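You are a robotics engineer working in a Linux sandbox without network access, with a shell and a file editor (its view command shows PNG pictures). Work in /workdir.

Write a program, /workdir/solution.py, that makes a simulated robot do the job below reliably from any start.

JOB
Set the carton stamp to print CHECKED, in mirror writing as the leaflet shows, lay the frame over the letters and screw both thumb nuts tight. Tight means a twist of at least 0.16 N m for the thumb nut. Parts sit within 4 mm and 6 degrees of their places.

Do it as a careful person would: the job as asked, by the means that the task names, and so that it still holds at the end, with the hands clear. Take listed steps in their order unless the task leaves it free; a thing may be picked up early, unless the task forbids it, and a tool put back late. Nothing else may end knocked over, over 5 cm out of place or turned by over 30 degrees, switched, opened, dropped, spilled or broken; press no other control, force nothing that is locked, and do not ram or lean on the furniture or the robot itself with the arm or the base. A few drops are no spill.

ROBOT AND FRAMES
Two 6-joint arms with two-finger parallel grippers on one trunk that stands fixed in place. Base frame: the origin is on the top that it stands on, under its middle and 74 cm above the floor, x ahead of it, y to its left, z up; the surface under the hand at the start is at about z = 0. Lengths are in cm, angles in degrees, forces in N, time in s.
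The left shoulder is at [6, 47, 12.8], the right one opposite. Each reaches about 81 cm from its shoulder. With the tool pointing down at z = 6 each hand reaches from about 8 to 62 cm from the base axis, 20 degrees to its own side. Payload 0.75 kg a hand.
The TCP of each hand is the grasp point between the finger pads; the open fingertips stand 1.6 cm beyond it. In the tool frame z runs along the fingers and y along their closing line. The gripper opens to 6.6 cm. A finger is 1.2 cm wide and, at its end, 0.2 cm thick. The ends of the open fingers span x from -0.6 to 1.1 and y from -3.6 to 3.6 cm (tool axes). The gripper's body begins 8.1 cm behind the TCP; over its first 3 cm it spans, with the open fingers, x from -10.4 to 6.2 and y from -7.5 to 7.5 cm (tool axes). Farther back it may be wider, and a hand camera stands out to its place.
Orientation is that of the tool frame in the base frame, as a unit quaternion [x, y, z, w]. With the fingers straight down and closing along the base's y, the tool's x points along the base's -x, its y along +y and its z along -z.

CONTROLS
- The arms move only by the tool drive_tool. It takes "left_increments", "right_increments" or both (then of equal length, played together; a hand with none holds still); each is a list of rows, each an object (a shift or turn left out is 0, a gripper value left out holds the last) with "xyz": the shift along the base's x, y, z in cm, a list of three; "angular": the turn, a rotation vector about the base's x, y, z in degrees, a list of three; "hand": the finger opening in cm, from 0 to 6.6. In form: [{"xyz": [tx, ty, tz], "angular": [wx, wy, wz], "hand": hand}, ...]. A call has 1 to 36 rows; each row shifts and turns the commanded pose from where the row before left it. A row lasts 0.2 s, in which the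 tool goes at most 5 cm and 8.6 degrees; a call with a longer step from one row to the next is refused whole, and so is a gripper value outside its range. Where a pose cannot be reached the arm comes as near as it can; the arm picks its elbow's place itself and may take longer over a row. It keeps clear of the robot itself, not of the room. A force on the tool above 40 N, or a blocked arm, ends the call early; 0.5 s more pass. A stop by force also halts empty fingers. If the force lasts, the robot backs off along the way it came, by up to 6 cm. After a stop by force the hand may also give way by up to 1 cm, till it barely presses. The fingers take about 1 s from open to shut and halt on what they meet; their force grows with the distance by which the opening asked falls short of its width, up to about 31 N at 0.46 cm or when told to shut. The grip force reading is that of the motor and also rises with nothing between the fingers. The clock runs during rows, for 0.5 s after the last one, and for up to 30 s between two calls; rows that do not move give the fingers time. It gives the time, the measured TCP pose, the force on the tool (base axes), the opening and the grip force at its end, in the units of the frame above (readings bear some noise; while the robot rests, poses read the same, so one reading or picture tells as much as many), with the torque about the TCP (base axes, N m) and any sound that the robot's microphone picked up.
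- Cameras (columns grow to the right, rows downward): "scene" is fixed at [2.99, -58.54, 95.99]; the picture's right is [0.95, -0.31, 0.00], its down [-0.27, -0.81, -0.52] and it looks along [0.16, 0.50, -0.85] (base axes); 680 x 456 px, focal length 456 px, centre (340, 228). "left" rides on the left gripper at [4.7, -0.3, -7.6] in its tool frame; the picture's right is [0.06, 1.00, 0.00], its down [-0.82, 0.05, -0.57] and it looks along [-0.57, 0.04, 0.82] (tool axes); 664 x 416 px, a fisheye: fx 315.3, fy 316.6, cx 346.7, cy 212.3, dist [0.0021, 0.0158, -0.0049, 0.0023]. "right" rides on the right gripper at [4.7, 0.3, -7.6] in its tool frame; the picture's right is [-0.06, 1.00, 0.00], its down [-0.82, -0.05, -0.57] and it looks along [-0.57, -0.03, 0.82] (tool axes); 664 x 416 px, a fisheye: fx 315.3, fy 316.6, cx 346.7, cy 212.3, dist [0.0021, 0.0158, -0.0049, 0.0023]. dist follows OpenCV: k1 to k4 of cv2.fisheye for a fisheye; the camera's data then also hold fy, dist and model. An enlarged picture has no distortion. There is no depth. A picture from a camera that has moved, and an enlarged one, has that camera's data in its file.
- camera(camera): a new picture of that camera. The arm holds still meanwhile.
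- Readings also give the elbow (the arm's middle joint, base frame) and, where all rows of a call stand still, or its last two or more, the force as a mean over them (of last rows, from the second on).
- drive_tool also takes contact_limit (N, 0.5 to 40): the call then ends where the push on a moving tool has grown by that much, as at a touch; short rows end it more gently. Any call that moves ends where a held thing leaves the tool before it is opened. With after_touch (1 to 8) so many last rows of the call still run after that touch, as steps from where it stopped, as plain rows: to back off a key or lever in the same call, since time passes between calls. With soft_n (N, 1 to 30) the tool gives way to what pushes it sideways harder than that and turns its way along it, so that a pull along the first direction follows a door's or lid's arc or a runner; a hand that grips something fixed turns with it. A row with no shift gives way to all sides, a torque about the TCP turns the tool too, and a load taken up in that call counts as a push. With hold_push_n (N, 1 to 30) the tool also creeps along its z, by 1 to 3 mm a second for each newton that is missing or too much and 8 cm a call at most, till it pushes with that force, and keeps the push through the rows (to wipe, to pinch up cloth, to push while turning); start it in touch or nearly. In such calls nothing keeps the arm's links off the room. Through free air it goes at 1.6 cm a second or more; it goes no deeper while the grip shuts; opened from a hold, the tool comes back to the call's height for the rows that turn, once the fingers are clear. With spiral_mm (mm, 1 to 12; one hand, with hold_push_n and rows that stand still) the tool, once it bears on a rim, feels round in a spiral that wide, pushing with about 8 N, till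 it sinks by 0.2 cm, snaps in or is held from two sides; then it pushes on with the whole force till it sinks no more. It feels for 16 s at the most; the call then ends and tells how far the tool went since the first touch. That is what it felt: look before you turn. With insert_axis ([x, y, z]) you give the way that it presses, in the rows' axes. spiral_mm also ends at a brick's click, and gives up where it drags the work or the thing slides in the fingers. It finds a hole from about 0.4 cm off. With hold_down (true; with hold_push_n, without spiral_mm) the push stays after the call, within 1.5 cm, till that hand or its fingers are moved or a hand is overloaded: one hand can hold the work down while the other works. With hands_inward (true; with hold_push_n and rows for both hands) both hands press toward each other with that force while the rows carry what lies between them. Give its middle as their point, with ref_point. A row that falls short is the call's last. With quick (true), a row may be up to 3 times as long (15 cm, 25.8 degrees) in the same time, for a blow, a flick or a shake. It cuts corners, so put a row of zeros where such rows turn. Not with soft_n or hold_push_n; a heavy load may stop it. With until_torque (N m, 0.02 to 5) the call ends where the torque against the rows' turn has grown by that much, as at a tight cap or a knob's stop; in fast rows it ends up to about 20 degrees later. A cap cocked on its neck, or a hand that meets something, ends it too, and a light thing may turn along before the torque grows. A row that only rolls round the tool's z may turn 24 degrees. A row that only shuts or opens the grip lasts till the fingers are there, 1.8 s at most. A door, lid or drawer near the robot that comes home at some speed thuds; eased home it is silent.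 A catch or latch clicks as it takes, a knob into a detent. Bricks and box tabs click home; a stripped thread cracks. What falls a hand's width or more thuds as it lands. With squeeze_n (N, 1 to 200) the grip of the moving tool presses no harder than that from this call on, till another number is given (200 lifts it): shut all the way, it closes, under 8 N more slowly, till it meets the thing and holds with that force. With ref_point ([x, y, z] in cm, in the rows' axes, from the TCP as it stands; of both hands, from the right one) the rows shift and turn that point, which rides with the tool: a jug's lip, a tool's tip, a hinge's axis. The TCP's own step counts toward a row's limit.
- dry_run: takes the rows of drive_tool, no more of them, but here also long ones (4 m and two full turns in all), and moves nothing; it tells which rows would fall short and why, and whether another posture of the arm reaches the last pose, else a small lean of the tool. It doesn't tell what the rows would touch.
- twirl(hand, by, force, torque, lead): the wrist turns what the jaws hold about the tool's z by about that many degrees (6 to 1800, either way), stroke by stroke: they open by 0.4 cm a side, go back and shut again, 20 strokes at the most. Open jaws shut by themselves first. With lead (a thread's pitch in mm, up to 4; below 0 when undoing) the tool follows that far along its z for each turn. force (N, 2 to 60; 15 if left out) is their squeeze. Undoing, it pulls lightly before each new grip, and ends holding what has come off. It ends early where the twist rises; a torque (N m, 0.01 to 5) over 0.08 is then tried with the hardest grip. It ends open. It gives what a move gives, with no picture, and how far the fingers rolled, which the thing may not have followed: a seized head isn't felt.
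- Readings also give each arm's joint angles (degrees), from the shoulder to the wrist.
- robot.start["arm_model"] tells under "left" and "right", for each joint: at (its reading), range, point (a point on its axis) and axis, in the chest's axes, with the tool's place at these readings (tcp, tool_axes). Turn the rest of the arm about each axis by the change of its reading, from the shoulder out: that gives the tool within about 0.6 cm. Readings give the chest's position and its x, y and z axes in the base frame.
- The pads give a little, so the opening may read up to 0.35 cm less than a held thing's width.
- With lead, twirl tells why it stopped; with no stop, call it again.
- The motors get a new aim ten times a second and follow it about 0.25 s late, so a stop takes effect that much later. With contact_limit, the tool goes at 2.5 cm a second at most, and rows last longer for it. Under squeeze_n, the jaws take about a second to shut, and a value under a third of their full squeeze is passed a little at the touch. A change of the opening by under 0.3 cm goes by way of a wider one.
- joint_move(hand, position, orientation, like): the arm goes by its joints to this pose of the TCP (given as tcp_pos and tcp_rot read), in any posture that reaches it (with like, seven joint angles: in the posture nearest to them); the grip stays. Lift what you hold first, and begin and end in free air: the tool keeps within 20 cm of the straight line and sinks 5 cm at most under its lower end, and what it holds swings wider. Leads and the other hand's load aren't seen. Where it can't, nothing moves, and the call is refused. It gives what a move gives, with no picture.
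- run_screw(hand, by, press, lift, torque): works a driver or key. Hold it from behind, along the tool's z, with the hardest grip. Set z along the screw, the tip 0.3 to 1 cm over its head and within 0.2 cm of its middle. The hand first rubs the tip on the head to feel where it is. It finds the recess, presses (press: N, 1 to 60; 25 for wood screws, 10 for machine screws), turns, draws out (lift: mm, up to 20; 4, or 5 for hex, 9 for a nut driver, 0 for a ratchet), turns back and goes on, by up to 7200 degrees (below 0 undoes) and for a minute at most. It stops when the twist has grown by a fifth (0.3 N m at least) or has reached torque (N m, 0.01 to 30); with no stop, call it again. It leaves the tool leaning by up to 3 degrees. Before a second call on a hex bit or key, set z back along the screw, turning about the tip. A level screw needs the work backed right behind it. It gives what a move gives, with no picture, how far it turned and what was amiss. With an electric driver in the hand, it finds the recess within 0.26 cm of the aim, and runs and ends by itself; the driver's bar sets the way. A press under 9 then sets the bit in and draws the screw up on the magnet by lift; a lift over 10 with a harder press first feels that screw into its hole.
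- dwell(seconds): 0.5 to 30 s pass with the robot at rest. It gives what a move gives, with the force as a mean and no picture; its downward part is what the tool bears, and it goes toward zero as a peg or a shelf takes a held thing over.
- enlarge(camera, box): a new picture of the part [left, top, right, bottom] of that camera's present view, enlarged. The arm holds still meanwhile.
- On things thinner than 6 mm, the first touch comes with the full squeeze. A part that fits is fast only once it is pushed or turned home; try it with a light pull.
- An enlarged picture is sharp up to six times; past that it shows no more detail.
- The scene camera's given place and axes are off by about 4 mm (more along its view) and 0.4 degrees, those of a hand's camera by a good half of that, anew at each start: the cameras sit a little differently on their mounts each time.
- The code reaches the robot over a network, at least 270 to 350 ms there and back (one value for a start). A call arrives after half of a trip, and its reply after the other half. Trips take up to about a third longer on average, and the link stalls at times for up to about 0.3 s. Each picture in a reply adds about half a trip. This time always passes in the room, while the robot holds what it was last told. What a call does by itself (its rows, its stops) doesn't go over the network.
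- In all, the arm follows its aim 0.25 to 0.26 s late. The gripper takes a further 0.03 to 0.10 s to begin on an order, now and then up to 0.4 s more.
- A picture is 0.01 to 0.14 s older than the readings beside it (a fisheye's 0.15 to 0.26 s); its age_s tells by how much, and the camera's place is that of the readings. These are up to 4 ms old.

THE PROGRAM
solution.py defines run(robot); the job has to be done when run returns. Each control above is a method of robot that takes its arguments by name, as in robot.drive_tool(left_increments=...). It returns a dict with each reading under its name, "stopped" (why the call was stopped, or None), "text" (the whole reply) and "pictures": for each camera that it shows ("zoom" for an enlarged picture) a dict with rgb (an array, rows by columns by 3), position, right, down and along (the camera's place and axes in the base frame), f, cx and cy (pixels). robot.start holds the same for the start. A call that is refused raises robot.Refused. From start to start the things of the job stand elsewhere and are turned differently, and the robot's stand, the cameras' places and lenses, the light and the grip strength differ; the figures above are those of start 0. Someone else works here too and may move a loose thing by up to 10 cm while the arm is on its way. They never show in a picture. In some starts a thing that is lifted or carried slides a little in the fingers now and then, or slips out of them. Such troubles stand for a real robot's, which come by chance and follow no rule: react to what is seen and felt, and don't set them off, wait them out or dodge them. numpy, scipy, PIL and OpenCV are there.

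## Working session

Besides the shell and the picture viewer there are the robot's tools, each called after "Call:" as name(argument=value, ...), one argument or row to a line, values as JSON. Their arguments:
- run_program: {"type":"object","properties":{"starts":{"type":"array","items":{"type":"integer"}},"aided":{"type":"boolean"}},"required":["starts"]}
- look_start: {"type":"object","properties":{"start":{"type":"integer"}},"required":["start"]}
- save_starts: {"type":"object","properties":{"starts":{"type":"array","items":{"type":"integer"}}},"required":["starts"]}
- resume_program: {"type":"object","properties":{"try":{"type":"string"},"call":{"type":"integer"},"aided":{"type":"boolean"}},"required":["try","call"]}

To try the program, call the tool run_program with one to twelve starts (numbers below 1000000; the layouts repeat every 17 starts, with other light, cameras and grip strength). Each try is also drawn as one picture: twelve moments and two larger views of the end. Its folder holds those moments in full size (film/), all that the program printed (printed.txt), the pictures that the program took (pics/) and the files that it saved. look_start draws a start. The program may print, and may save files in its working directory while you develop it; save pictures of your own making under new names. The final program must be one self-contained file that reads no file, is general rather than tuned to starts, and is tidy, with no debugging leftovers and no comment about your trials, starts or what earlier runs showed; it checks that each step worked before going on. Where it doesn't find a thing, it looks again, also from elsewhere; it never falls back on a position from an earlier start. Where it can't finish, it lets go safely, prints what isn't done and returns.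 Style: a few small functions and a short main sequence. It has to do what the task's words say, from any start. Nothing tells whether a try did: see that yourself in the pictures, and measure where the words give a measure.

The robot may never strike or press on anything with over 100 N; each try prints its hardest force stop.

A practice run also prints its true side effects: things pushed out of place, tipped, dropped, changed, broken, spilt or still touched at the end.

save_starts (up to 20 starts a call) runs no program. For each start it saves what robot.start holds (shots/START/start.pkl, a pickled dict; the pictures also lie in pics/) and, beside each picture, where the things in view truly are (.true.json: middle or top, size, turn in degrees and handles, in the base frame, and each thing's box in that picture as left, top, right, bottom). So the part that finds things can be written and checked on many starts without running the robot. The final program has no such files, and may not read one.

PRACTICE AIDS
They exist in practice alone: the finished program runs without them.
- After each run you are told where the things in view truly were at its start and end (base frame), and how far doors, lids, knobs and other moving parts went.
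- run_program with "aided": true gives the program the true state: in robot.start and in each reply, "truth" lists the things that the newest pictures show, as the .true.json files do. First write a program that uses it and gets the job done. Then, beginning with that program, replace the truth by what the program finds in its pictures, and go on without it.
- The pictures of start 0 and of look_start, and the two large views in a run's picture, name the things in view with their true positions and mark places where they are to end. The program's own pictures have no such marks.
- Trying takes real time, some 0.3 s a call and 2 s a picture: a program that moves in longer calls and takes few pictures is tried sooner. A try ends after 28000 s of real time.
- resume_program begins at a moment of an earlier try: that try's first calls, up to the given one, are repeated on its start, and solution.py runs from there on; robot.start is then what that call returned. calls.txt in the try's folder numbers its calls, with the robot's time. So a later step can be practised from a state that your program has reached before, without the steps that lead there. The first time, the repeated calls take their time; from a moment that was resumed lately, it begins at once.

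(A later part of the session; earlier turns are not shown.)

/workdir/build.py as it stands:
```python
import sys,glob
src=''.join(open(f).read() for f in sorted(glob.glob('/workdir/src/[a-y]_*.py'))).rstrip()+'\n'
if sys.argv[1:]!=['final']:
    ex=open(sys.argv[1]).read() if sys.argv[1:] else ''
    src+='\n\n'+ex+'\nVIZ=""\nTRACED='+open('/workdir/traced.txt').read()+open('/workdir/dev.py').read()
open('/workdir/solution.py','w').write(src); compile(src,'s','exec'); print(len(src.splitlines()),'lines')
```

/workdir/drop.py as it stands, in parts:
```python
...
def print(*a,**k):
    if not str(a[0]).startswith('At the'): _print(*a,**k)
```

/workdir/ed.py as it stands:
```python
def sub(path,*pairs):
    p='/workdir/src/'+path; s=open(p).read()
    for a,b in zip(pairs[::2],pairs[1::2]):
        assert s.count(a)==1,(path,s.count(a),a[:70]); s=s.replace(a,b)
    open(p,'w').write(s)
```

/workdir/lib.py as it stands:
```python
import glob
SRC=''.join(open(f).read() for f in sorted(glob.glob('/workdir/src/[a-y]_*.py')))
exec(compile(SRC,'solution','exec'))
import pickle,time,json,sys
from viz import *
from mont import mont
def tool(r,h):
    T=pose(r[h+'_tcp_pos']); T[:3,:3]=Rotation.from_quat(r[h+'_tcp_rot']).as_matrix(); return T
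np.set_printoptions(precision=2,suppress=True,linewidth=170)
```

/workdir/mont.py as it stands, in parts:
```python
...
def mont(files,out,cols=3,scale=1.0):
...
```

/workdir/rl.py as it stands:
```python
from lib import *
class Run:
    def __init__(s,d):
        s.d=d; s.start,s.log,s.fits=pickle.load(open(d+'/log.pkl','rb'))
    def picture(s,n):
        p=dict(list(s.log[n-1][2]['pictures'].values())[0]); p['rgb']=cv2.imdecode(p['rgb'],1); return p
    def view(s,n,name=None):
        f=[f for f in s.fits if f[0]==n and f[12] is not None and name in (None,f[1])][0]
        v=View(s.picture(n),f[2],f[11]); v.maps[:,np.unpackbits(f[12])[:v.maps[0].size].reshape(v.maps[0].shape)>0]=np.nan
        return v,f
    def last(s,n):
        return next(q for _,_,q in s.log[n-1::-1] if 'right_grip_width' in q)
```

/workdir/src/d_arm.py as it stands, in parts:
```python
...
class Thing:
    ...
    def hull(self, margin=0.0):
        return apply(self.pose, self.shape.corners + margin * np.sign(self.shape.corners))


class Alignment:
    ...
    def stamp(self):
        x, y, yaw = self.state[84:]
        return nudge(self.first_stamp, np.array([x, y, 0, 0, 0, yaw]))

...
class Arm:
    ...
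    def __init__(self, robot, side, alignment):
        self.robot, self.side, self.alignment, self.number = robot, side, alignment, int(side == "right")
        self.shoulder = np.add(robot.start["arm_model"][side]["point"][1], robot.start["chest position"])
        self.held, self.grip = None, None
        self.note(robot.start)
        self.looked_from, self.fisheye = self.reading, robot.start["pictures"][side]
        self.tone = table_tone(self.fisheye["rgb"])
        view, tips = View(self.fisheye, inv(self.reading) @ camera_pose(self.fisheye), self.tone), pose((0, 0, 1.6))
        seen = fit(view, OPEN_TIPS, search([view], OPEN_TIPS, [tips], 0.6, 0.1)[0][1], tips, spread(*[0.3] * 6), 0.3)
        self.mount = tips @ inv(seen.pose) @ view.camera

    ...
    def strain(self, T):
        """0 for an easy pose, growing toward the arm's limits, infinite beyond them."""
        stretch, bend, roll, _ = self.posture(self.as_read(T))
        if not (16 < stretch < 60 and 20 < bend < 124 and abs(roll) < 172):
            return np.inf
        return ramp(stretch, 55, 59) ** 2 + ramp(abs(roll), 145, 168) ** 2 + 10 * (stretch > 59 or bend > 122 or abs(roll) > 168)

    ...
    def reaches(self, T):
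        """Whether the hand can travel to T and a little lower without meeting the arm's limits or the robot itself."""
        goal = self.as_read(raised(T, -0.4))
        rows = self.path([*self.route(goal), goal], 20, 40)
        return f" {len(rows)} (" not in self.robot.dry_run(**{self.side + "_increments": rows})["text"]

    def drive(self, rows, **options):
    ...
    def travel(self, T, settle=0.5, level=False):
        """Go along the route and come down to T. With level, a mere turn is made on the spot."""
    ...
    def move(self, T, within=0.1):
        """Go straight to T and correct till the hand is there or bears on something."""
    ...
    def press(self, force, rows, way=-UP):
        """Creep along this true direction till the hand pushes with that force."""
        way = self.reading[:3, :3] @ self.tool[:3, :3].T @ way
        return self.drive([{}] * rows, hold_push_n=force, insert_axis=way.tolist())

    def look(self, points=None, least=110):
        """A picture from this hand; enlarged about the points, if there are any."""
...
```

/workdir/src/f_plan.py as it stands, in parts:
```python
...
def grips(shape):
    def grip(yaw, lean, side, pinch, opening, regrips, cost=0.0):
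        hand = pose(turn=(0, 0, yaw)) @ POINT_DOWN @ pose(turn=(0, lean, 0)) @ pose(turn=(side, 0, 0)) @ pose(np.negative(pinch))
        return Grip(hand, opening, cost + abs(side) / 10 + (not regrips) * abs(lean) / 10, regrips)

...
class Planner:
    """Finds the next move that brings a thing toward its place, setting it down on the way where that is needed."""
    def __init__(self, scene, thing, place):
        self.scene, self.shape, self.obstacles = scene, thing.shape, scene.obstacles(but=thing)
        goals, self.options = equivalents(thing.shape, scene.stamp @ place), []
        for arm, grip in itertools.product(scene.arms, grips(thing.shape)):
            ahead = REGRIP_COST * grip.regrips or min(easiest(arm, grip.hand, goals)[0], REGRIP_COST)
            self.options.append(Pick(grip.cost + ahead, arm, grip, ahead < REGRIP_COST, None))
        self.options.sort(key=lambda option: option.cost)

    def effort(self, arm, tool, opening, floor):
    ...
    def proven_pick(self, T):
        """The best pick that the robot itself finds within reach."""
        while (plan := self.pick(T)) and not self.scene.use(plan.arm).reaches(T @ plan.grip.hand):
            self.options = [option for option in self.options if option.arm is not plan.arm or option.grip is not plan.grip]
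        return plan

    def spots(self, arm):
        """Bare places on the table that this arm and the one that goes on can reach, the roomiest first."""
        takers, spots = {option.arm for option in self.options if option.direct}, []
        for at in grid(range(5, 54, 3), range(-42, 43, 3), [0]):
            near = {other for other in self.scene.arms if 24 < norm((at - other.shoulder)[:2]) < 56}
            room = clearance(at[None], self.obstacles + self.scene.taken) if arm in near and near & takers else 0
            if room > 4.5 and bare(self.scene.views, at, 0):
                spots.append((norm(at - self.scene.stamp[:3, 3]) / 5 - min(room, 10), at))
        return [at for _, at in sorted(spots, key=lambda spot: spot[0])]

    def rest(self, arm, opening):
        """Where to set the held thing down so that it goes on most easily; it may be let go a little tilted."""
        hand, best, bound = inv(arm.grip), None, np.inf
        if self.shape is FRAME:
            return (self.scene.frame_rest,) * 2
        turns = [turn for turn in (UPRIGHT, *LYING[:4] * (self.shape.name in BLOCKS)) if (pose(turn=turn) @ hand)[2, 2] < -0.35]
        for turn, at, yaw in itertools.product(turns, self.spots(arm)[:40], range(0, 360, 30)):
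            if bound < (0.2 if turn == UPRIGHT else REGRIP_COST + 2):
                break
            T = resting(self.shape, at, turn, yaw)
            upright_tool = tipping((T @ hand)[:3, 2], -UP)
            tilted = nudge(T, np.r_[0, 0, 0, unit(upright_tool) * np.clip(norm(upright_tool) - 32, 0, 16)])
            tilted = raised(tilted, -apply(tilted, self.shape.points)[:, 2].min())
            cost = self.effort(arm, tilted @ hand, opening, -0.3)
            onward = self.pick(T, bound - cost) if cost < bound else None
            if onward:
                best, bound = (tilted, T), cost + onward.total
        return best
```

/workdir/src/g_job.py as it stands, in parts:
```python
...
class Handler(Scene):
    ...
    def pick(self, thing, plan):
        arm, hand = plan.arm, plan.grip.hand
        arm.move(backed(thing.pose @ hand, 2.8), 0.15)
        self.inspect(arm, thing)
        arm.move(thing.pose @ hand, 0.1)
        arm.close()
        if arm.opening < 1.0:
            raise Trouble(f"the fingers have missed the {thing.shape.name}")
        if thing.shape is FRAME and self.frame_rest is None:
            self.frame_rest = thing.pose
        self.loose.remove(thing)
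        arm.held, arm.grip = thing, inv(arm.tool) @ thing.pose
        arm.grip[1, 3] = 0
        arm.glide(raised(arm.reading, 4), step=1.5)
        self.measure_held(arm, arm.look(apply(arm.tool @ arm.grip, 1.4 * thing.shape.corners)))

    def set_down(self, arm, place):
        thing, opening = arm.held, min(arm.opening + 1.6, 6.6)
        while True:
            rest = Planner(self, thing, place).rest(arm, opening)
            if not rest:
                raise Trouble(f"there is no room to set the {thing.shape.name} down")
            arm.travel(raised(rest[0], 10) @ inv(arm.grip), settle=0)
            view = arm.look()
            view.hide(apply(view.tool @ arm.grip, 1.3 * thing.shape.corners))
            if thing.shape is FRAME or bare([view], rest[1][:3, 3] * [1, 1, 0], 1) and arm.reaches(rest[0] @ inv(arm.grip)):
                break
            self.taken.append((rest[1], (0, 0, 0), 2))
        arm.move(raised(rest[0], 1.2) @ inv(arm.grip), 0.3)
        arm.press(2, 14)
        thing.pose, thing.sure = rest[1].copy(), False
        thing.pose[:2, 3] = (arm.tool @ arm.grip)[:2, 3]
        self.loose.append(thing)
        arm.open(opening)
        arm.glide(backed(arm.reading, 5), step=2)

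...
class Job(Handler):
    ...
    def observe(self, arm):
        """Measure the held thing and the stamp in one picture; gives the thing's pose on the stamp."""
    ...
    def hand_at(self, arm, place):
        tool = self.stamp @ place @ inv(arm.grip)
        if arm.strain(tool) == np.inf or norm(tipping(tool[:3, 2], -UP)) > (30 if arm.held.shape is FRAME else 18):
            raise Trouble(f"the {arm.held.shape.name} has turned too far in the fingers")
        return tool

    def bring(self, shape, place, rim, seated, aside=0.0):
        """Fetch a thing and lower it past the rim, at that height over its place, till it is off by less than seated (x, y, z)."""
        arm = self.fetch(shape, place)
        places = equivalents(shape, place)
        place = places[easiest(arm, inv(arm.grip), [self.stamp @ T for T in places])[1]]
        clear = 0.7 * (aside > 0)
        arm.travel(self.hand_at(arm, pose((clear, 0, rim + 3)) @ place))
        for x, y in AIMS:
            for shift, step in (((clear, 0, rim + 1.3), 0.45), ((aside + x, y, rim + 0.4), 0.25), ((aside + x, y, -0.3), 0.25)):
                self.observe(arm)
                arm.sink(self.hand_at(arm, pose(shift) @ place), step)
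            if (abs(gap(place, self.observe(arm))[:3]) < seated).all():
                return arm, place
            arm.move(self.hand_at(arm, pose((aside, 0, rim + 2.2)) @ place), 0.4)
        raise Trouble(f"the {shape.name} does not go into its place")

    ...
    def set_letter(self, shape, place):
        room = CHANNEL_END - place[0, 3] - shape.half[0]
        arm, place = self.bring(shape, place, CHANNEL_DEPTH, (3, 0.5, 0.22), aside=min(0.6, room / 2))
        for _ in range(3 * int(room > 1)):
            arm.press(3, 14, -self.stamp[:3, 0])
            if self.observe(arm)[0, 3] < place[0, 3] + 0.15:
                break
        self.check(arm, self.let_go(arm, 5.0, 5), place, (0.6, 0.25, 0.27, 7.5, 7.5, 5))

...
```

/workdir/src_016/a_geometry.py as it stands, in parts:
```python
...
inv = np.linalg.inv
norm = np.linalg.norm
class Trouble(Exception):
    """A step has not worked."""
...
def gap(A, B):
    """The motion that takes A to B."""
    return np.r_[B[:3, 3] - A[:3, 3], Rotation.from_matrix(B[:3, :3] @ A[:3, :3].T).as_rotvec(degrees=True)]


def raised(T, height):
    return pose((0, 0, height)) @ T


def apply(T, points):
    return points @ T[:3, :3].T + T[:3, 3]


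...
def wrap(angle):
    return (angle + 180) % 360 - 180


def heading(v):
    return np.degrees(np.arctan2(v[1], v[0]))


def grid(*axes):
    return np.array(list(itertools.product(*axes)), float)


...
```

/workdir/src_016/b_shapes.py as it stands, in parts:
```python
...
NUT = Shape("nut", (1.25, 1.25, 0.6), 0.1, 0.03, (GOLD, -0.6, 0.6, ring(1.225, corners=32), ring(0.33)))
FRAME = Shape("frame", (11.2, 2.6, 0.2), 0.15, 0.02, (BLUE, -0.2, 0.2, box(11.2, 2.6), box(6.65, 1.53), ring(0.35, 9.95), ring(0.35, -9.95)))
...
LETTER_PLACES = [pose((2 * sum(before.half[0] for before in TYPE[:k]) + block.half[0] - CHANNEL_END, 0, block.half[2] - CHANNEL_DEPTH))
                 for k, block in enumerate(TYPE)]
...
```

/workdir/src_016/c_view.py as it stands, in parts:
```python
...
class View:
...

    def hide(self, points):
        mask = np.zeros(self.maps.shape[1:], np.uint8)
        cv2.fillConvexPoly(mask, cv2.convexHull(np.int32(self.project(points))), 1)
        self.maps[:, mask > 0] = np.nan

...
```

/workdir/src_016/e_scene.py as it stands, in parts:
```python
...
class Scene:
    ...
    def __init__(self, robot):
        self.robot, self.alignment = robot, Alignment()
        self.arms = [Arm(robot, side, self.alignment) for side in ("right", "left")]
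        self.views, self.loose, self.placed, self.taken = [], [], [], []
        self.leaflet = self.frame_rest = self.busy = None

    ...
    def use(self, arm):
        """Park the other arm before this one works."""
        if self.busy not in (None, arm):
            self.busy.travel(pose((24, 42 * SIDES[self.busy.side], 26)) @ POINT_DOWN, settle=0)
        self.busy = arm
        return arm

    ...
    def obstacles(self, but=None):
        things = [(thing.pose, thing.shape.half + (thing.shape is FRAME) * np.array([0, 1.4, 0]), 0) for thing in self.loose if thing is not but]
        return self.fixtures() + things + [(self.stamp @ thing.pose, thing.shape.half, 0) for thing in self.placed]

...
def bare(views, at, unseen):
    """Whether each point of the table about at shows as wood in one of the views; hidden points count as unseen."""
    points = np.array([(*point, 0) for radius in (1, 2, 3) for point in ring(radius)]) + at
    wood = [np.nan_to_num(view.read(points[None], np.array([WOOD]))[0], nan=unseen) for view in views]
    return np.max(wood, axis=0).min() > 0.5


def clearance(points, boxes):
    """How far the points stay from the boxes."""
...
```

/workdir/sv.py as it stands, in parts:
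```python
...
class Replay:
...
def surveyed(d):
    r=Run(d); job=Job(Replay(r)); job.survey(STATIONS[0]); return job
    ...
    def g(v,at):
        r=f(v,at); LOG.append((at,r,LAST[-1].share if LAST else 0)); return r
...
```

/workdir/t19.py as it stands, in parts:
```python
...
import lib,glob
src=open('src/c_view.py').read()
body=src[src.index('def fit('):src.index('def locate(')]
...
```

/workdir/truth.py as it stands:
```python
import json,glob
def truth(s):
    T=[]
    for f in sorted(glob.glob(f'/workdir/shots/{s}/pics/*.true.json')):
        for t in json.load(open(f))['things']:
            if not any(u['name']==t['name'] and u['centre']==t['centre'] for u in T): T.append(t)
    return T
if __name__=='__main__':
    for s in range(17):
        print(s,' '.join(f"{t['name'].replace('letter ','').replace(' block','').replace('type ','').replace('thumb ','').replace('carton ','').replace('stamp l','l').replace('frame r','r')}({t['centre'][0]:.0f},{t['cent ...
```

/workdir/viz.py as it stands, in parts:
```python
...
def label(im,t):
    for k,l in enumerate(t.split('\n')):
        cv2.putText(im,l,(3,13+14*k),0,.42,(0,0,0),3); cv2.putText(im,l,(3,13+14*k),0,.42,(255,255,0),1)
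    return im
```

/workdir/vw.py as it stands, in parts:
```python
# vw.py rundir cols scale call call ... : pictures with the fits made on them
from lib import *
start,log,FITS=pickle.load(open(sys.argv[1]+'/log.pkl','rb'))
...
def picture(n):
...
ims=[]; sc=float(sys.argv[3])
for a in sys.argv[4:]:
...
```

View /workdir/runs/018_start30/film/10_290s.png

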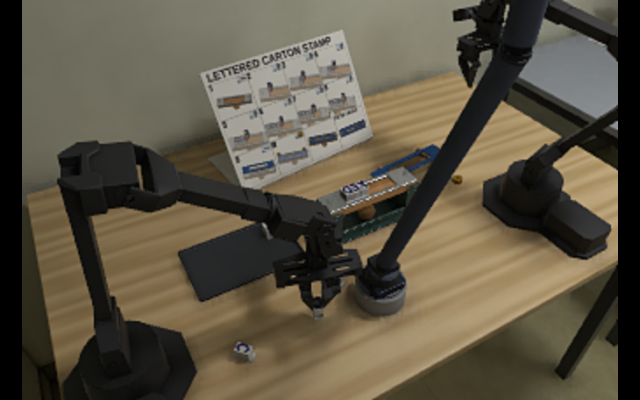

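```bash
cd /workdir; cat > t27.py <<'E'
from sv import *
import glob
ims=[]
for d in ['runs/018_start30','runs/018_start24','runs/018_start20','runs/016_start22']:
    job=surveyed(d)
    S=6; im=np.zeros((75*S,120*S,3),np.uint8)+40
    obs=job.obstacles()
    for at in grid(np.arange(-5,66,1),np.arange(-58,58,1),[0]):
        room=clearance(at[None],obs); b=bare(job.views,at,0) if room>3 else False
        dl,dr=[norm((at-a.shoulder)[:2]) for a in job.arms]
        m=max(dl,dr)
        c=(120,120,120) if room<=0 else (60,60,60) if room<3 else (90,30,30) if not b else ((0,255,0) if m<56 else (255,255,0) if m<60 else (255,150,0) if m<64 else (100,100,200))
        if b and room<4.5: c=tuple(x//2 for x in c)
        u,v=int((58-at[1])*S),int((66-at[0])*S); im[v:v+S,u:u+S]=c
    ims.append(label(im,d))
mont(ims,'/workdir/v/a.png',2)
E
timeout 550 python3 t27.py 2>/dev/null
```

```text
(no output)
```

View /workdir/v/a.png

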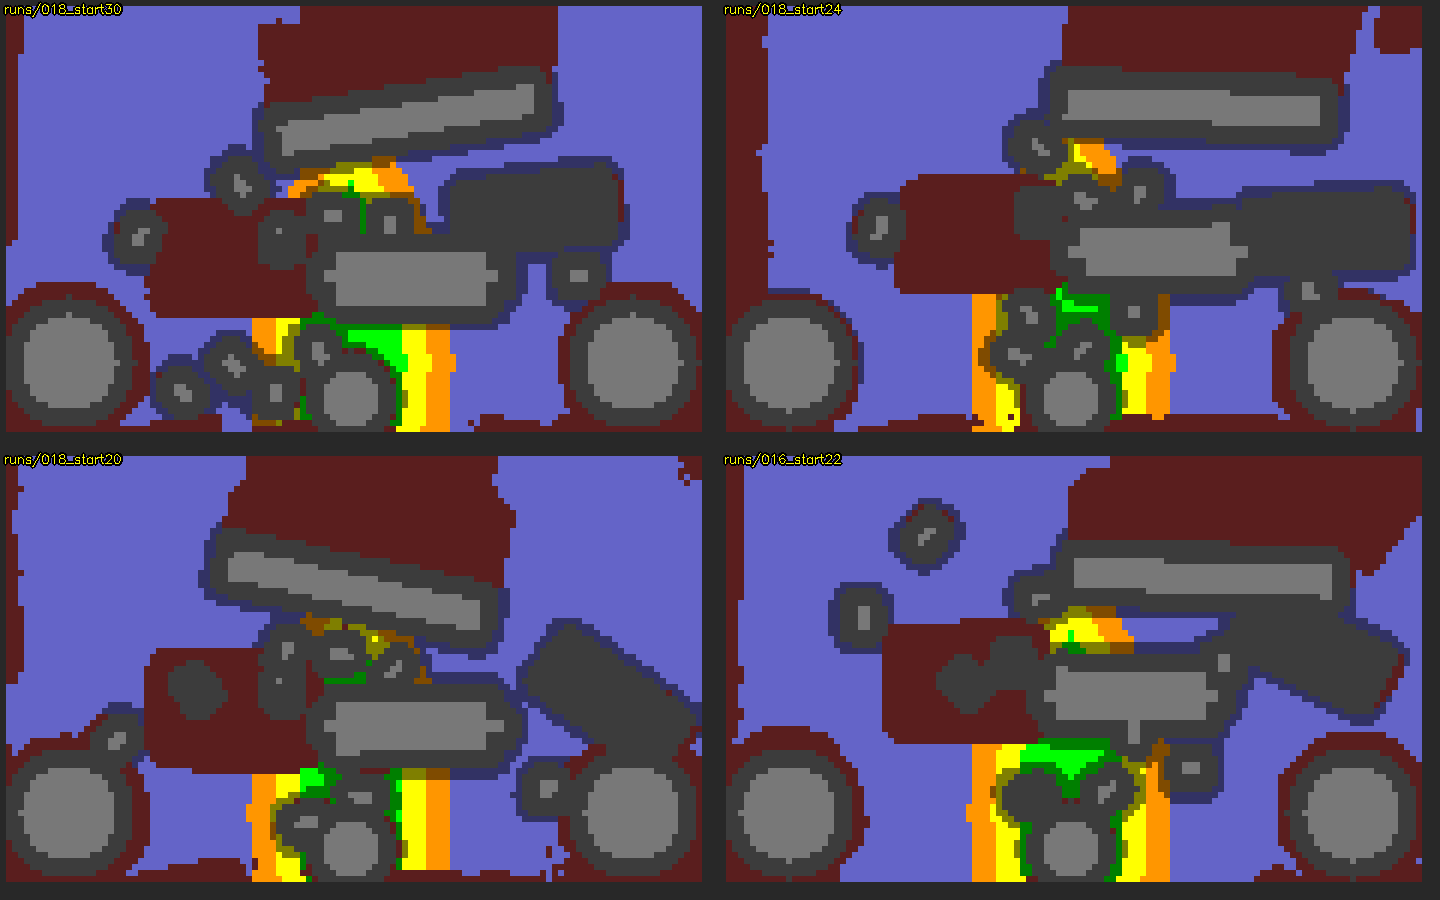

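```bash
cd /workdir; python3 -c "
from truth import truth
for s in (13,3,5):
  for t in truth(s):
    print(s,{k:t[k] for k in t if k in('name','centre','size','yaw','tilt','top')})
" | cut -c1-170 | head -48; python3 vw.py runs/018_start30 3 0.9 17r 19r 21r 23r 25r 27r; grep -c . runs/018_start30/calls.txt; grep camera runs/018_start30/calls.txt | head -14
```

```text
13 {'name': 'letter d block', 'centre': [35.5, 18.2, 1.3], 'size': [2.0, 3.6, 2.7], 'yaw': -54.0, 'tilt': 0}
13 {'name': 'letter e block', 'centre': [26.7, 35.4, 1.3], 'size': [1.6, 3.6, 2.7], 'yaw': 68.0, 'tilt': 0}
13 {'name': 'letter k block', 'centre': [5.0, 20.1, 1.3], 'size': [1.9, 3.6, 2.7], 'yaw': 131.0, 'tilt': 0}
13 {'name': 'letter c block', 'centre': [0.8, 28.5, 1.3], 'size': [1.8, 3.6, 2.7], 'yaw': -48.0, 'tilt': 0}
13 {'name': 'letter e block', 'centre': [30.2, 3.0, 1.3], 'size': [1.6, 3.6, 2.7], 'yaw': -13.0, 'tilt': 0}
13 {'name': 'letter h block', 'centre': [7.2, 5.9, 1.3], 'size': [2.0, 3.6, 2.7], 'yaw': -69.0, 'tilt': 0}
13 {'name': 'letter c block', 'centre': [0.8, 13.1, 1.3], 'size': [1.8, 3.6, 2.7], 'yaw': -106.0, 'tilt': 0}
13 {'name': 'type frame', 'centre': [30.8, -30.5, 1.6], 'size': [22.4, 5.2, 0.4], 'yaw': -83.0, 'tilt': 0}
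13 {'name': 'thumb nut', 'centre': [20.3, -37.9, 0.6], 'size': [2.5, 2.5, 1.2], 'yaw': 49.0, 'tilt': 0}
13 {'name': 'thumb nut', 'centre': [28.9, -6.5, 0.6], 'size': [2.5, 2.5, 1.2], 'yaw': -75.0, 'tilt': 0}
13 {'name': 'carton stamp', 'centre': [20.0, -10.0, 5.8], 'size': [23.0, 5.6, 9.7], 'yaw': -90.0, 'tilt': 0}
13 {'name': 'letter a block', 'centre': [26.3, 11.7, 1.7], 'size': [2.1, 3.6, 2.7], 'yaw': -92.0, 'tilt': 0}
13 {'name': 'type tray', 'centre': [23.0, 19.5, 0.5], 'size': [24.0, 15.0, 0.9], 'yaw': -90.0, 'tilt': 0}
13 {'name': 'stamp leaflet', 'centre': [53.6, -8.1, 13.3], 'size': [42.0, 19.3, 26.5], 'yaw': -82.0, 'tilt': 0}
13 {'name': 'frame rest', 'centre': [30.8, -30.5, 0.7], 'size': [14.8, 8.0, 1.4], 'yaw': -83.0, 'tilt': 0}
3 {'name': 'letter d block', 'centre': [26.3, 26.1, 1.7], 'size': [2.0, 3.6, 2.7], 'yaw': -53.0, 'tilt': 0}
3 {'name': 'letter e block', 'centre': [29.2, -7.0, 1.3], 'size': [1.6, 3.6, 2.7], 'yaw': -131.0, 'tilt': 0}
3 {'name': 'letter k block', 'centre': [8.4, -1.4, 1.3], 'size': [1.9, 3.6, 2.7], 'yaw': 6.0, 'tilt': 0}
3 {'name': 'letter c block', 'centre': [4.1, 7.9, 1.3], 'size': [1.8, 3.6, 2.7], 'yaw': -162.0, 'tilt': 0}
3 {'name': 'letter e block', 'centre': [32.8, 11.0, 1.3], 'size': [1.6, 3.6, 2.7], 'yaw': 65.0, 'tilt': 0}
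3 {'name': 'letter h block', 'centre': [32.3, 2.3, 1.3], 'size': [2.0, 3.6, 2.7], 'yaw': -162.0, 'tilt': 0}
3 {'name': 'letter c block', 'centre': [18.1, 39.4, 1.3], 'size': [1.8, 3.6, 2.7], 'yaw': 39.0, 'tilt': 0}
3 {'name': 'type frame', 'centre': [24.0, -42.9, 1.6], 'size': [22.4, 5.2, 0.4], 'yaw': -126.0, 'tilt': 0}
3 {'name': 'thumb nut', 'centre': [9.1, -32.5, 0.6], 'size': [2.5, 2.5, 1.2], 'yaw': -34.0, 'tilt': 0}
3 {'name': 'thumb nut', 'centre': [-1.3, -31.6, 0.6], 'size': [2.5, 2.5, 1.2], 'yaw': 91.0, 'tilt': 0}
3 {'name': 'carton stamp', 'centre': [20.0, -10.0, 5.8], 'size': [23.0, 5.6, 9.7], 'yaw': -90.0, 'tilt': 0}
3 {'name': 'stamp leaflet', 'centre': [50.0, -1.9, 13.3], 'size': [42.0, 19.3, 26.5], 'yaw': -102.0, 'tilt': 0}
3 {'name': 'type tray', 'centre': [23.0, 19.5, 0.5], 'size': [24.0, 15.0, 0.9], 'yaw': -90.0, 'tilt': 0}
3 {'name': 'letter a block', 'centre': [26.3, 11.7, 1.7], 'size': [2.1, 3.6, 2.7], 'yaw': -92.0, 'tilt': 0}
5 {'name': 'letter d block', 'centre': [8.8, -6.5, 1.3], 'size': [2.0, 3.6, 2.7], 'yaw': -143.0, 'tilt': 0}
5 {'name': 'letter e block', 'centre': [51.8, 24.4, 1.3], 'size': [1.6, 3.6, 2.7], 'yaw': -136.0, 'tilt': 0}
5 {'name': 'letter k block', 'centre': [7.7, 6.3, 1.3], 'size': [1.9, 3.6, 2.7], 'yaw': 17.0, 'tilt': 0}
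5 {'name': 'letter c block', 'centre': [18.9, -10.7, 1.6], 'size': [1.8, 3.6, 2.7], 'yaw': -100.0, 'tilt': 9}
5 {'name': 'letter e block', 'centre': [41.0, 5.0, 1.3], 'size': [1.6, 3.6, 2.7], 'yaw': -165.0, 'tilt': 0}
5 {'name': 'letter h block', 'centre': [26.8, 17.5, 1.7], 'size': [2.0, 3.6, 2.7], 'yaw': 137.0, 'tilt': 0}
5 {'name': 'letter c block', 'centre': [37.5, 35.2, 1.3], 'size': [1.8, 3.6, 2.7], 'yaw': 95.0, 'tilt': 0}
5 {'name': 'type frame', 'centre': [32.8, -40.1, 1.6], 'size': [22.4, 5.2, 0.4], 'yaw': -116.0, 'tilt': 0}
5 {'name': 'thumb nut', 'centre': [30.2, -25.6, 0.6], 'size': [2.5, 2.5, 1.2], 'yaw': -92.0, 'tilt': 0}
5 {'name': 'thumb nut', 'centre': [12.7, -20.4, 0.6], 'size': [2.5, 2.5, 1.2], 'yaw': -35.0, 'tilt': 0}
5 {'name': 'carton stamp', 'centre': [25.0, -10.0, 5.8], 'size': [23.0, 5.6, 9.7], 'yaw': -90.0, 'tilt': 0}
5 {'name': 'stamp leaflet', 'centre': [51.9, -22.6, 13.3], 'size': [42.0, 19.3, 26.5], 'yaw': -91.0, 'tilt': 0}
5 {'name': 'letter a block', 'centre': [30.3, 10.1, 1.7], 'size': [2.1, 3.6, 2.7], 'yaw': -91.0, 'tilt': 0}
5 {'name': 'type tray', 'centre': [26.8, 17.8, 0.5], 'size': [24.0, 15.0, 0.9], 'yaw': -89.0, 'tilt': 0}
5 {'name': 'frame rest', 'centre': [32.8, -40.1, 0.7], 'size': [14.8, 8.0, 1.4], 'yaw': -116.0, 'tilt': 0}
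204
3 3.2 s camera
5 5.5 s camera
7 8.1 s camera
9 10.4 s camera
11 12.7 s camera
13 15.1 s camera
17 20.5 s camera
19 23.1 s camera
21 25.7 s camera
23 28.0 s camera
25 30.4 s camera
27 32.7 s camera
192 296.3 s camera
195 311.9 s camera
```

View /workdir/v/a.png

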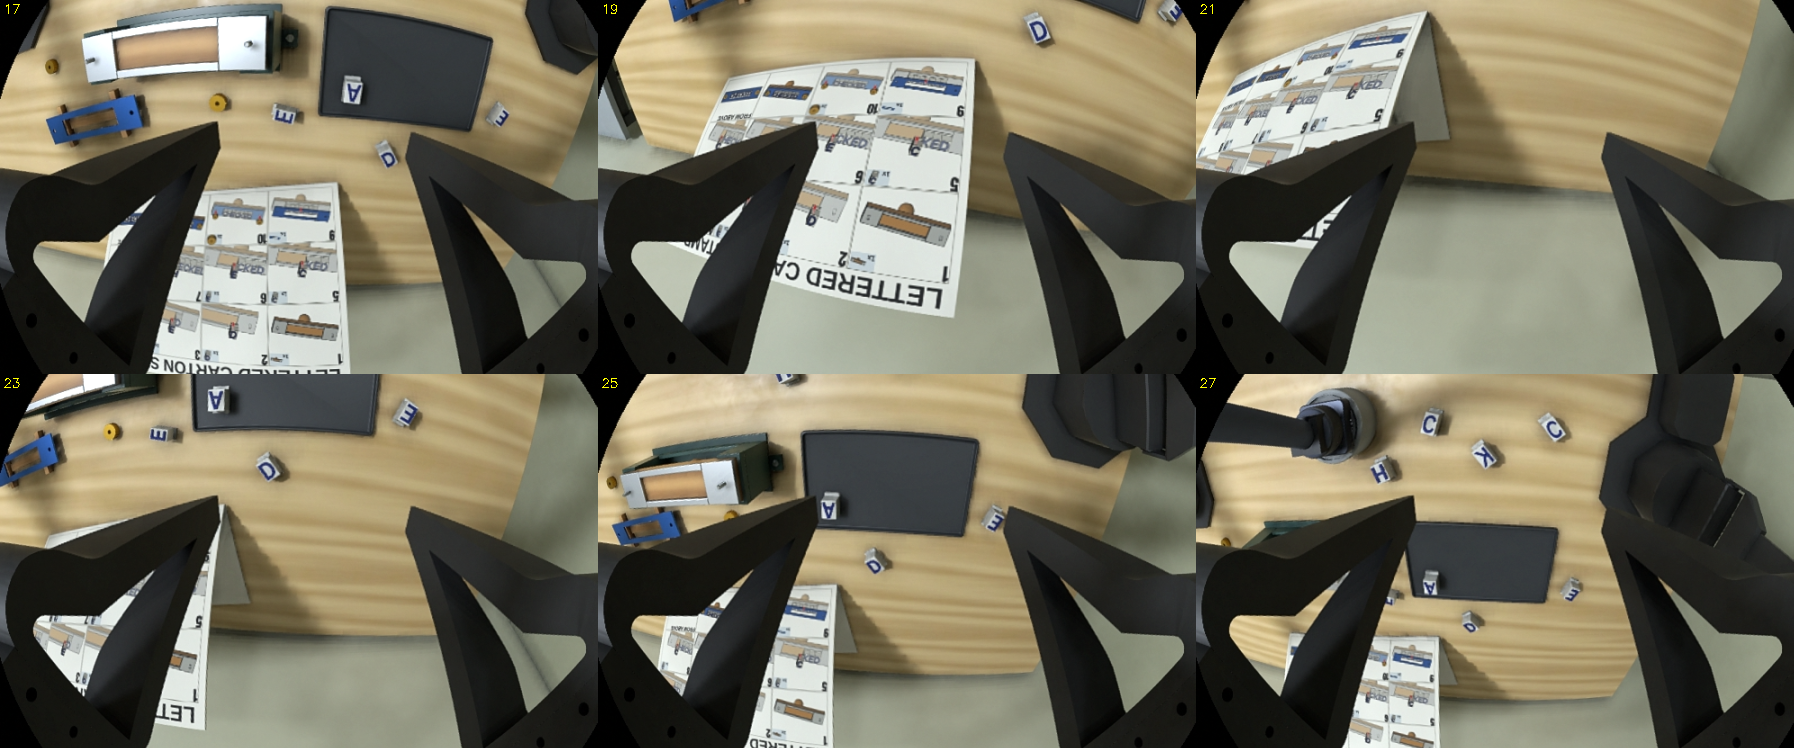

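```bash
cd /workdir; cat runs/01[78]*/trace.txt | grep "reaches" | grep -v True | sed 's/.*reaches //' | cut -c1-230 | sort | uniq -c | head -20; cat runs/01[678]*/trace.txt | grep -c "> set_down"; for d in runs/018*; do echo $d $(grep -c "< set_down" $d/trace.txt); done; grep -h "would meet" -r runs/*/trace.txt runs/*/printed.txt | grep -o "would meet [a-z' ]*" | sort | uniq -c
```

```text
      1 left (4.77 -9.14 2.46 y29.7 t179.5) = False left hand would fall short: row 3, 4, 5, 6, 7 (row 3: the arm would meet the robot's body; short by 4.6 cm and 28.0 degrees; another posture of the ar
      1 the
      5 the last p
     13 the last pos
      4 the last pose from here)'}
      2 the last pose from here; it does with the tool turned by [-29.0, -8.0, -1.0] degrees about the base axes)"}
      2 the last pose from here; it does with the tool turned by [-29.0, -8.0, 1.0] degrees about the base axes)'}
64
runs/018_start20 3
runs/018_start24 4
runs/018_start27 4
runs/018_start28 3
runs/018_start30 1
runs/018_start32 5
     24 would meet the robot's body
```

```bash
cd /workdir; cat ed.py; cp -r src src_018; cat > e.py <<'E'
from ed import sub
sub('d_arm.py',
'''        self.held, self.grip = None, None
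''','''        self.held, self.grip, self.barred = None, None, []
''',
'''        if not (16 < stretch < 60 and 20 < bend < 124 and abs(roll) < 172):
''','''        if not (16 < stretch < 60 and 20 < bend < 124 and abs(roll) < 172) or any(norm((T - other) * [9, 9, 9, 1]) < 2 for other in self.barred):
''',
'''        return f" {len(rows)} (" not in self.robot.dry_run(**{self.side + "_increments": rows})["text"]
''','''        short = f" {len(rows)} (" in self.robot.dry_run(**{self.side + "_increments": rows})["text"]
        self.barred += [T] * short
        return not short
''')
sub('c_view.py',
'''    def hide(self, points):
''','''    def hide(self, points, fill=np.nan):
''','''mask > 0] = np.nan''','''mask > 0] = fill''')
sub('e_scene.py','''self.views, self.loose, self.placed, self.taken = [], [], [], []''','''self.views, self.loose, self.placed = [], [], []''')
sub('f_plan.py',
'''        self.options.sort(key=lambda option: option.cost)
''','''        self.takers = {option.arm for option in self.options if option.direct}
        self.options = sorted((option._replace(cost=option.cost + (option.arm not in self.takers)) for option in self.options), key=lambda o: o.cost)
''',
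'''            self.options = [option for option in self.options if option.arm is not plan.arm or option.grip is not plan.grip]
''','''            pass
''',
'''    def spots(self, arm):
        """Bare places on the table that this arm and the one that goes on can reach, the roomiest first."""
        takers, spots = {option.arm for option in self.options if option.direct}, []
        for at in grid(range(5, 54, 3), range(-42, 43, 3), [0]):
            near = {other for other in self.scene.arms if 24 < norm((at - other.shoulder)[:2]) < 56}
            room = clearance(at[None], self.obstacles + self.scene.taken) if arm in near and near & takers else 0
            if room > 4.5 and bare(self.scene.views, at, 0):
                spots.append((norm(at - self.scene.stamp[:3, 3]) / 5 - min(room, 10), at))
        return [at for _, at in sorted(spots, key=lambda spot: spot[0])]

    def rest(self, arm, opening):
''','''    def spots(self, arm):
        """Bare places on the table, the best first: roomy, near the stamp, and within reach of this arm and the one that goes on."""
        ranked, spots = [], []
        for at in grid(np.arange(5, 54, 1.5), np.arange(-42, 43, 1.5), [0]):
            distance = {other: norm((at - other.shoulder)[:2]) for other in self.scene.arms}
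            reach = max(55, distance[arm], min((distance[taker] for taker in self.takers), default=0))
            if min(distance.values()) > 24 and distance[arm] < 62 and (room := clearance(at[None], self.obstacles)) > 3.5:
                ranked.append((norm(at - self.scene.stamp[:3, 3]) / 5 - min(room, 10) + reach, *at))
        for _, *at in sorted(ranked):
            if len(spots) < 40 and all(norm(other - at) > 2.9 for other in spots) and bare(self.scene.views, at, 0):
                spots.append(np.array(at))
        return spots

    def rest(self, arm, opening, spots):
''','self.spots(arm)[:40]','spots')
sub('g_job.py',
'''        self.loose.remove(thing)
''','''        self.loose.remove(thing)
        for view in self.views:
            view.hide(thing.hull(0.8), fill=1)
''',
'''        while True:
            rest = Planner(self, thing, place).rest(arm, opening)
            if not rest:
                raise Trouble(f"there is no room to set the {thing.shape.name} down")
            arm.travel(raised(rest[0], 10) @ inv(arm.grip), settle=0)
            view = arm.look()
            view.hide(apply(view.tool @ arm.grip, 1.3 * thing.shape.corners))
            if thing.shape is FRAME or bare([view], rest[1][:3, 3] * [1, 1, 0], 1) and arm.reaches(rest[0] @ inv(arm.grip)):
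                break
            self.taken.append((rest[1], (0, 0, 0), 2))
        arm.move(raised(rest[0], 1.2) @ inv(arm.grip), 0.3)
        arm.press(2, 14)
        thing.pose, thing.sure = rest[1].copy(), False
''','''        held, settled = self.reach_rest(arm, Planner(self, thing, place), opening)
        arm.move(raised(held, 1.2) @ inv(arm.grip), 0.3)
        arm.press(2, 14)
        thing.pose, thing.sure = settled.copy(), False
''',
'''    def set_down(self, arm, place):
''','''    def reach_rest(self, arm, planner, opening):
        """Carry the held thing to over a resting place that is within reach and still bare; gives that rest."""
        shape, spots = planner.shape, planner.spots(arm)
        while rest := planner.rest(arm, opening, spots):
            at = rest[1][:3, 3] * [1, 1, 0]
            if shape is FRAME or arm.reaches(rest[0] @ inv(arm.grip)):
                arm.travel(raised(rest[0], 10) @ inv(arm.grip), settle=0)
                view = arm.look()
                view.hide(apply(view.tool @ arm.grip, 1.3 * shape.corners))
                if shape is FRAME or bare([view], at, 1):
                    return rest
                spots = [spot for spot in spots if norm(spot - at) > 1]
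        raise Trouble(f"there is no room to set the {shape.name} down")

    def set_down(self, arm, place):
''',
'''> (30 if arm.held.shape is FRAME else 18):''','''> {FRAME: 30, NUT: 24}.get(arm.held.shape, 18):''',
'''(3, 0.5, 0.22)''','''(3, 0.5, 0.22)''',
'''            if (abs(gap(place, self.observe(arm))[:3]) < seated).all():
''','''            miss = gap(place, self.observe(arm))
            if (np.r_[abs(miss[:2]), miss[2]] < seated).all():
''')
E
python3 e.py; cat > t28.py <<'E'
from sv import *
for d in ['runs/018_start30','runs/018_start24','runs/018_start20','runs/016_start22','runs/016_start25','runs/018_start32']:
    job=surveyed(d); left=job.arms[1]
    th=[t for t in job.loose if t.shape.name=='D'][0]
    for yaw in (0,90):
        t0=time.process_time()
        p=Planner(job,th,LETTER_PLACES[0]); spots=p.spots(left); t1=time.process_time()
        left.grip=inv([g for g in grips(th.shape) if abs(wrap(heading(g.hand[:3,1])-90-yaw))<1 and g.hand[2,2]<-0.999][0].hand)
        r=p.rest(left,4.2,spots); t2=time.process_time()
        o=p.pick(r[1]) if r else None
        print(d,[a.side for a in p.takers],len(spots),r and r[1][:2,3],o and (o.arm.side,o.direct,round(o.total,1)),'%.1f %.1f'%(t1-t0,t2-t1),flush=True)
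E
python3 t28.py 2>&1 | grep -v STAT
```

```text
def sub(path,*pairs):
    p='/workdir/src/'+path; s=open(p).read()
    for a,b in zip(pairs[::2],pairs[1::2]):
        assert s.count(a)==1,(path,s.count(a),a[:70]); s=s.replace(a,b)
    open(p,'w').write(s)
runs/018_start30 ['right', 'left'] 40 [35. 21.] ('left', np.True_, np.float64(0.7)) 0.6 2.9
runs/018_start30 ['right', 'left'] 40 [35. 21.] ('left', np.True_, np.float64(0.7)) 0.6 3.3
runs/018_start24 ['right'] 40 [12.5 -1.5] ('right', np.True_, np.float64(0.0)) 0.7 0.1
runs/018_start24 ['right'] 40 [12.5 -1.5] ('right', np.True_, np.float64(0.0)) 0.8 0.1
runs/018_start20 ['left', 'right'] 40 [12.5 15. ] ('left', np.True_, np.float64(0.9)) 0.7 2.5
runs/018_start20 ['left', 'right'] 40 [11.  6.] ('right', np.True_, np.float64(0.5)) 0.7 2.5
runs/016_start22 ['right', 'left'] 40 [11.  -1.5] ('right', np.True_, np.float64(0.0)) 0.9 2.3
runs/016_start22 ['right', 'left'] 40 [11.  -1.5] ('right', np.True_, np.float64(0.0)) 0.7 4.4
runs/016_start25 ['left', 'right'] 40 [ 9.5 -6. ] ('right', np.True_, np.float64(0.0)) 0.8 0.4
runs/016_start25 ['left', 'right'] 40 [12.5  3. ] ('right', np.True_, np.float64(0.0)) 0.9 0.3
runs/018_start32 ['right'] 40 [12.5 -6. ] ('right', np.True_, np.float64(0.1)) 0.5 0.1
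runs/018_start32 ['right'] 40 [11. -3.] ('right', np.True_, np.float64(0.0)) 0.5 0.2
```

```bash
cd /workdir; python3 - <<'E'
from ed import sub
sub('f_plan.py','''        while (plan := self.pick(T)) and not self.scene.use(plan.arm).reaches(T @ plan.grip.hand):
            pass
''','''        plan = self.pick(T)
        while plan and not self.scene.use(plan.arm).reaches(T @ plan.grip.hand):
            plan = self.pick(T)
''')
E
cat slips.py; grep -H "slipped" runs/01[0-4]*/trace.txt runs/01[6-8]*/trace.txt | grep -E "! (set_letter|lay_frame|screw_nut)" | cut -c1-140; ls -d runs/01[0-46-8]* | wc -l
```

```text
from rl import *
import glob,os
for d in sorted(sum((glob.glob(a) for a in sys.argv[1:]),[])):
    if not os.path.exists(d+'/log.pkl'): continue
    start,log=pickle.load(open(d+'/log.pkl','rb'))[:2]; t0=None; n=0; out=[]; held=0
    for k,(name,kw,q,*_) in enumerate(log):
        if name!='drive_tool': continue
        side='left' if 'left_increments' in kw else 'right'; rows=kw[side+'_increments']; w=q[side+'_grip_width']
        if any(r.get('hand')==0 for r in rows) and w>1 and q[side+'_tcp_pos'][2]<6: t0=q['time_s']; p0=np.array(q[side+'_tcp_pos']); w0=w; n+=1; continue
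        if t0 and any('hand' in r for r in rows): held+=q['time_s']-t0; t0=None
        if t0 and (w<1 or 'left the tool' in (q['stopped'] or '')):
            out.append('pick%d w%.1f dt%.0f from%s at%s'%(n,w0,q['time_s']-t0,p0.round(),np.round(q[side+'_tcp_pos']))); t0=None
    print(d[5:],'picks',n,'held %.0fs'%held,*out)
runs/012_start6/trace.txt: 461  726.5 ! screw_nut the nut has slipped out of the fingers
runs/014_start23/trace.txt: 273  453.9 ! set_letter the E has slipped out of the fingers
runs/014_start23/trace.txt: 543  906.6 ! screw_nut the nut has slipped out of the fingers
runs/014_start29/trace.txt: 255  435.9 ! set_letter the C has slipped out of the fingers
runs/014_start29/trace.txt: 469  783.0 ! lay_frame the frame has slipped out of the fingers
runs/016_start20/trace.txt: 419  729.4 ! screw_nut the nut has slipped out of the fingers
36
```

```bash
cd /workdir; python3 build.py
```

```text
1356 lines
```

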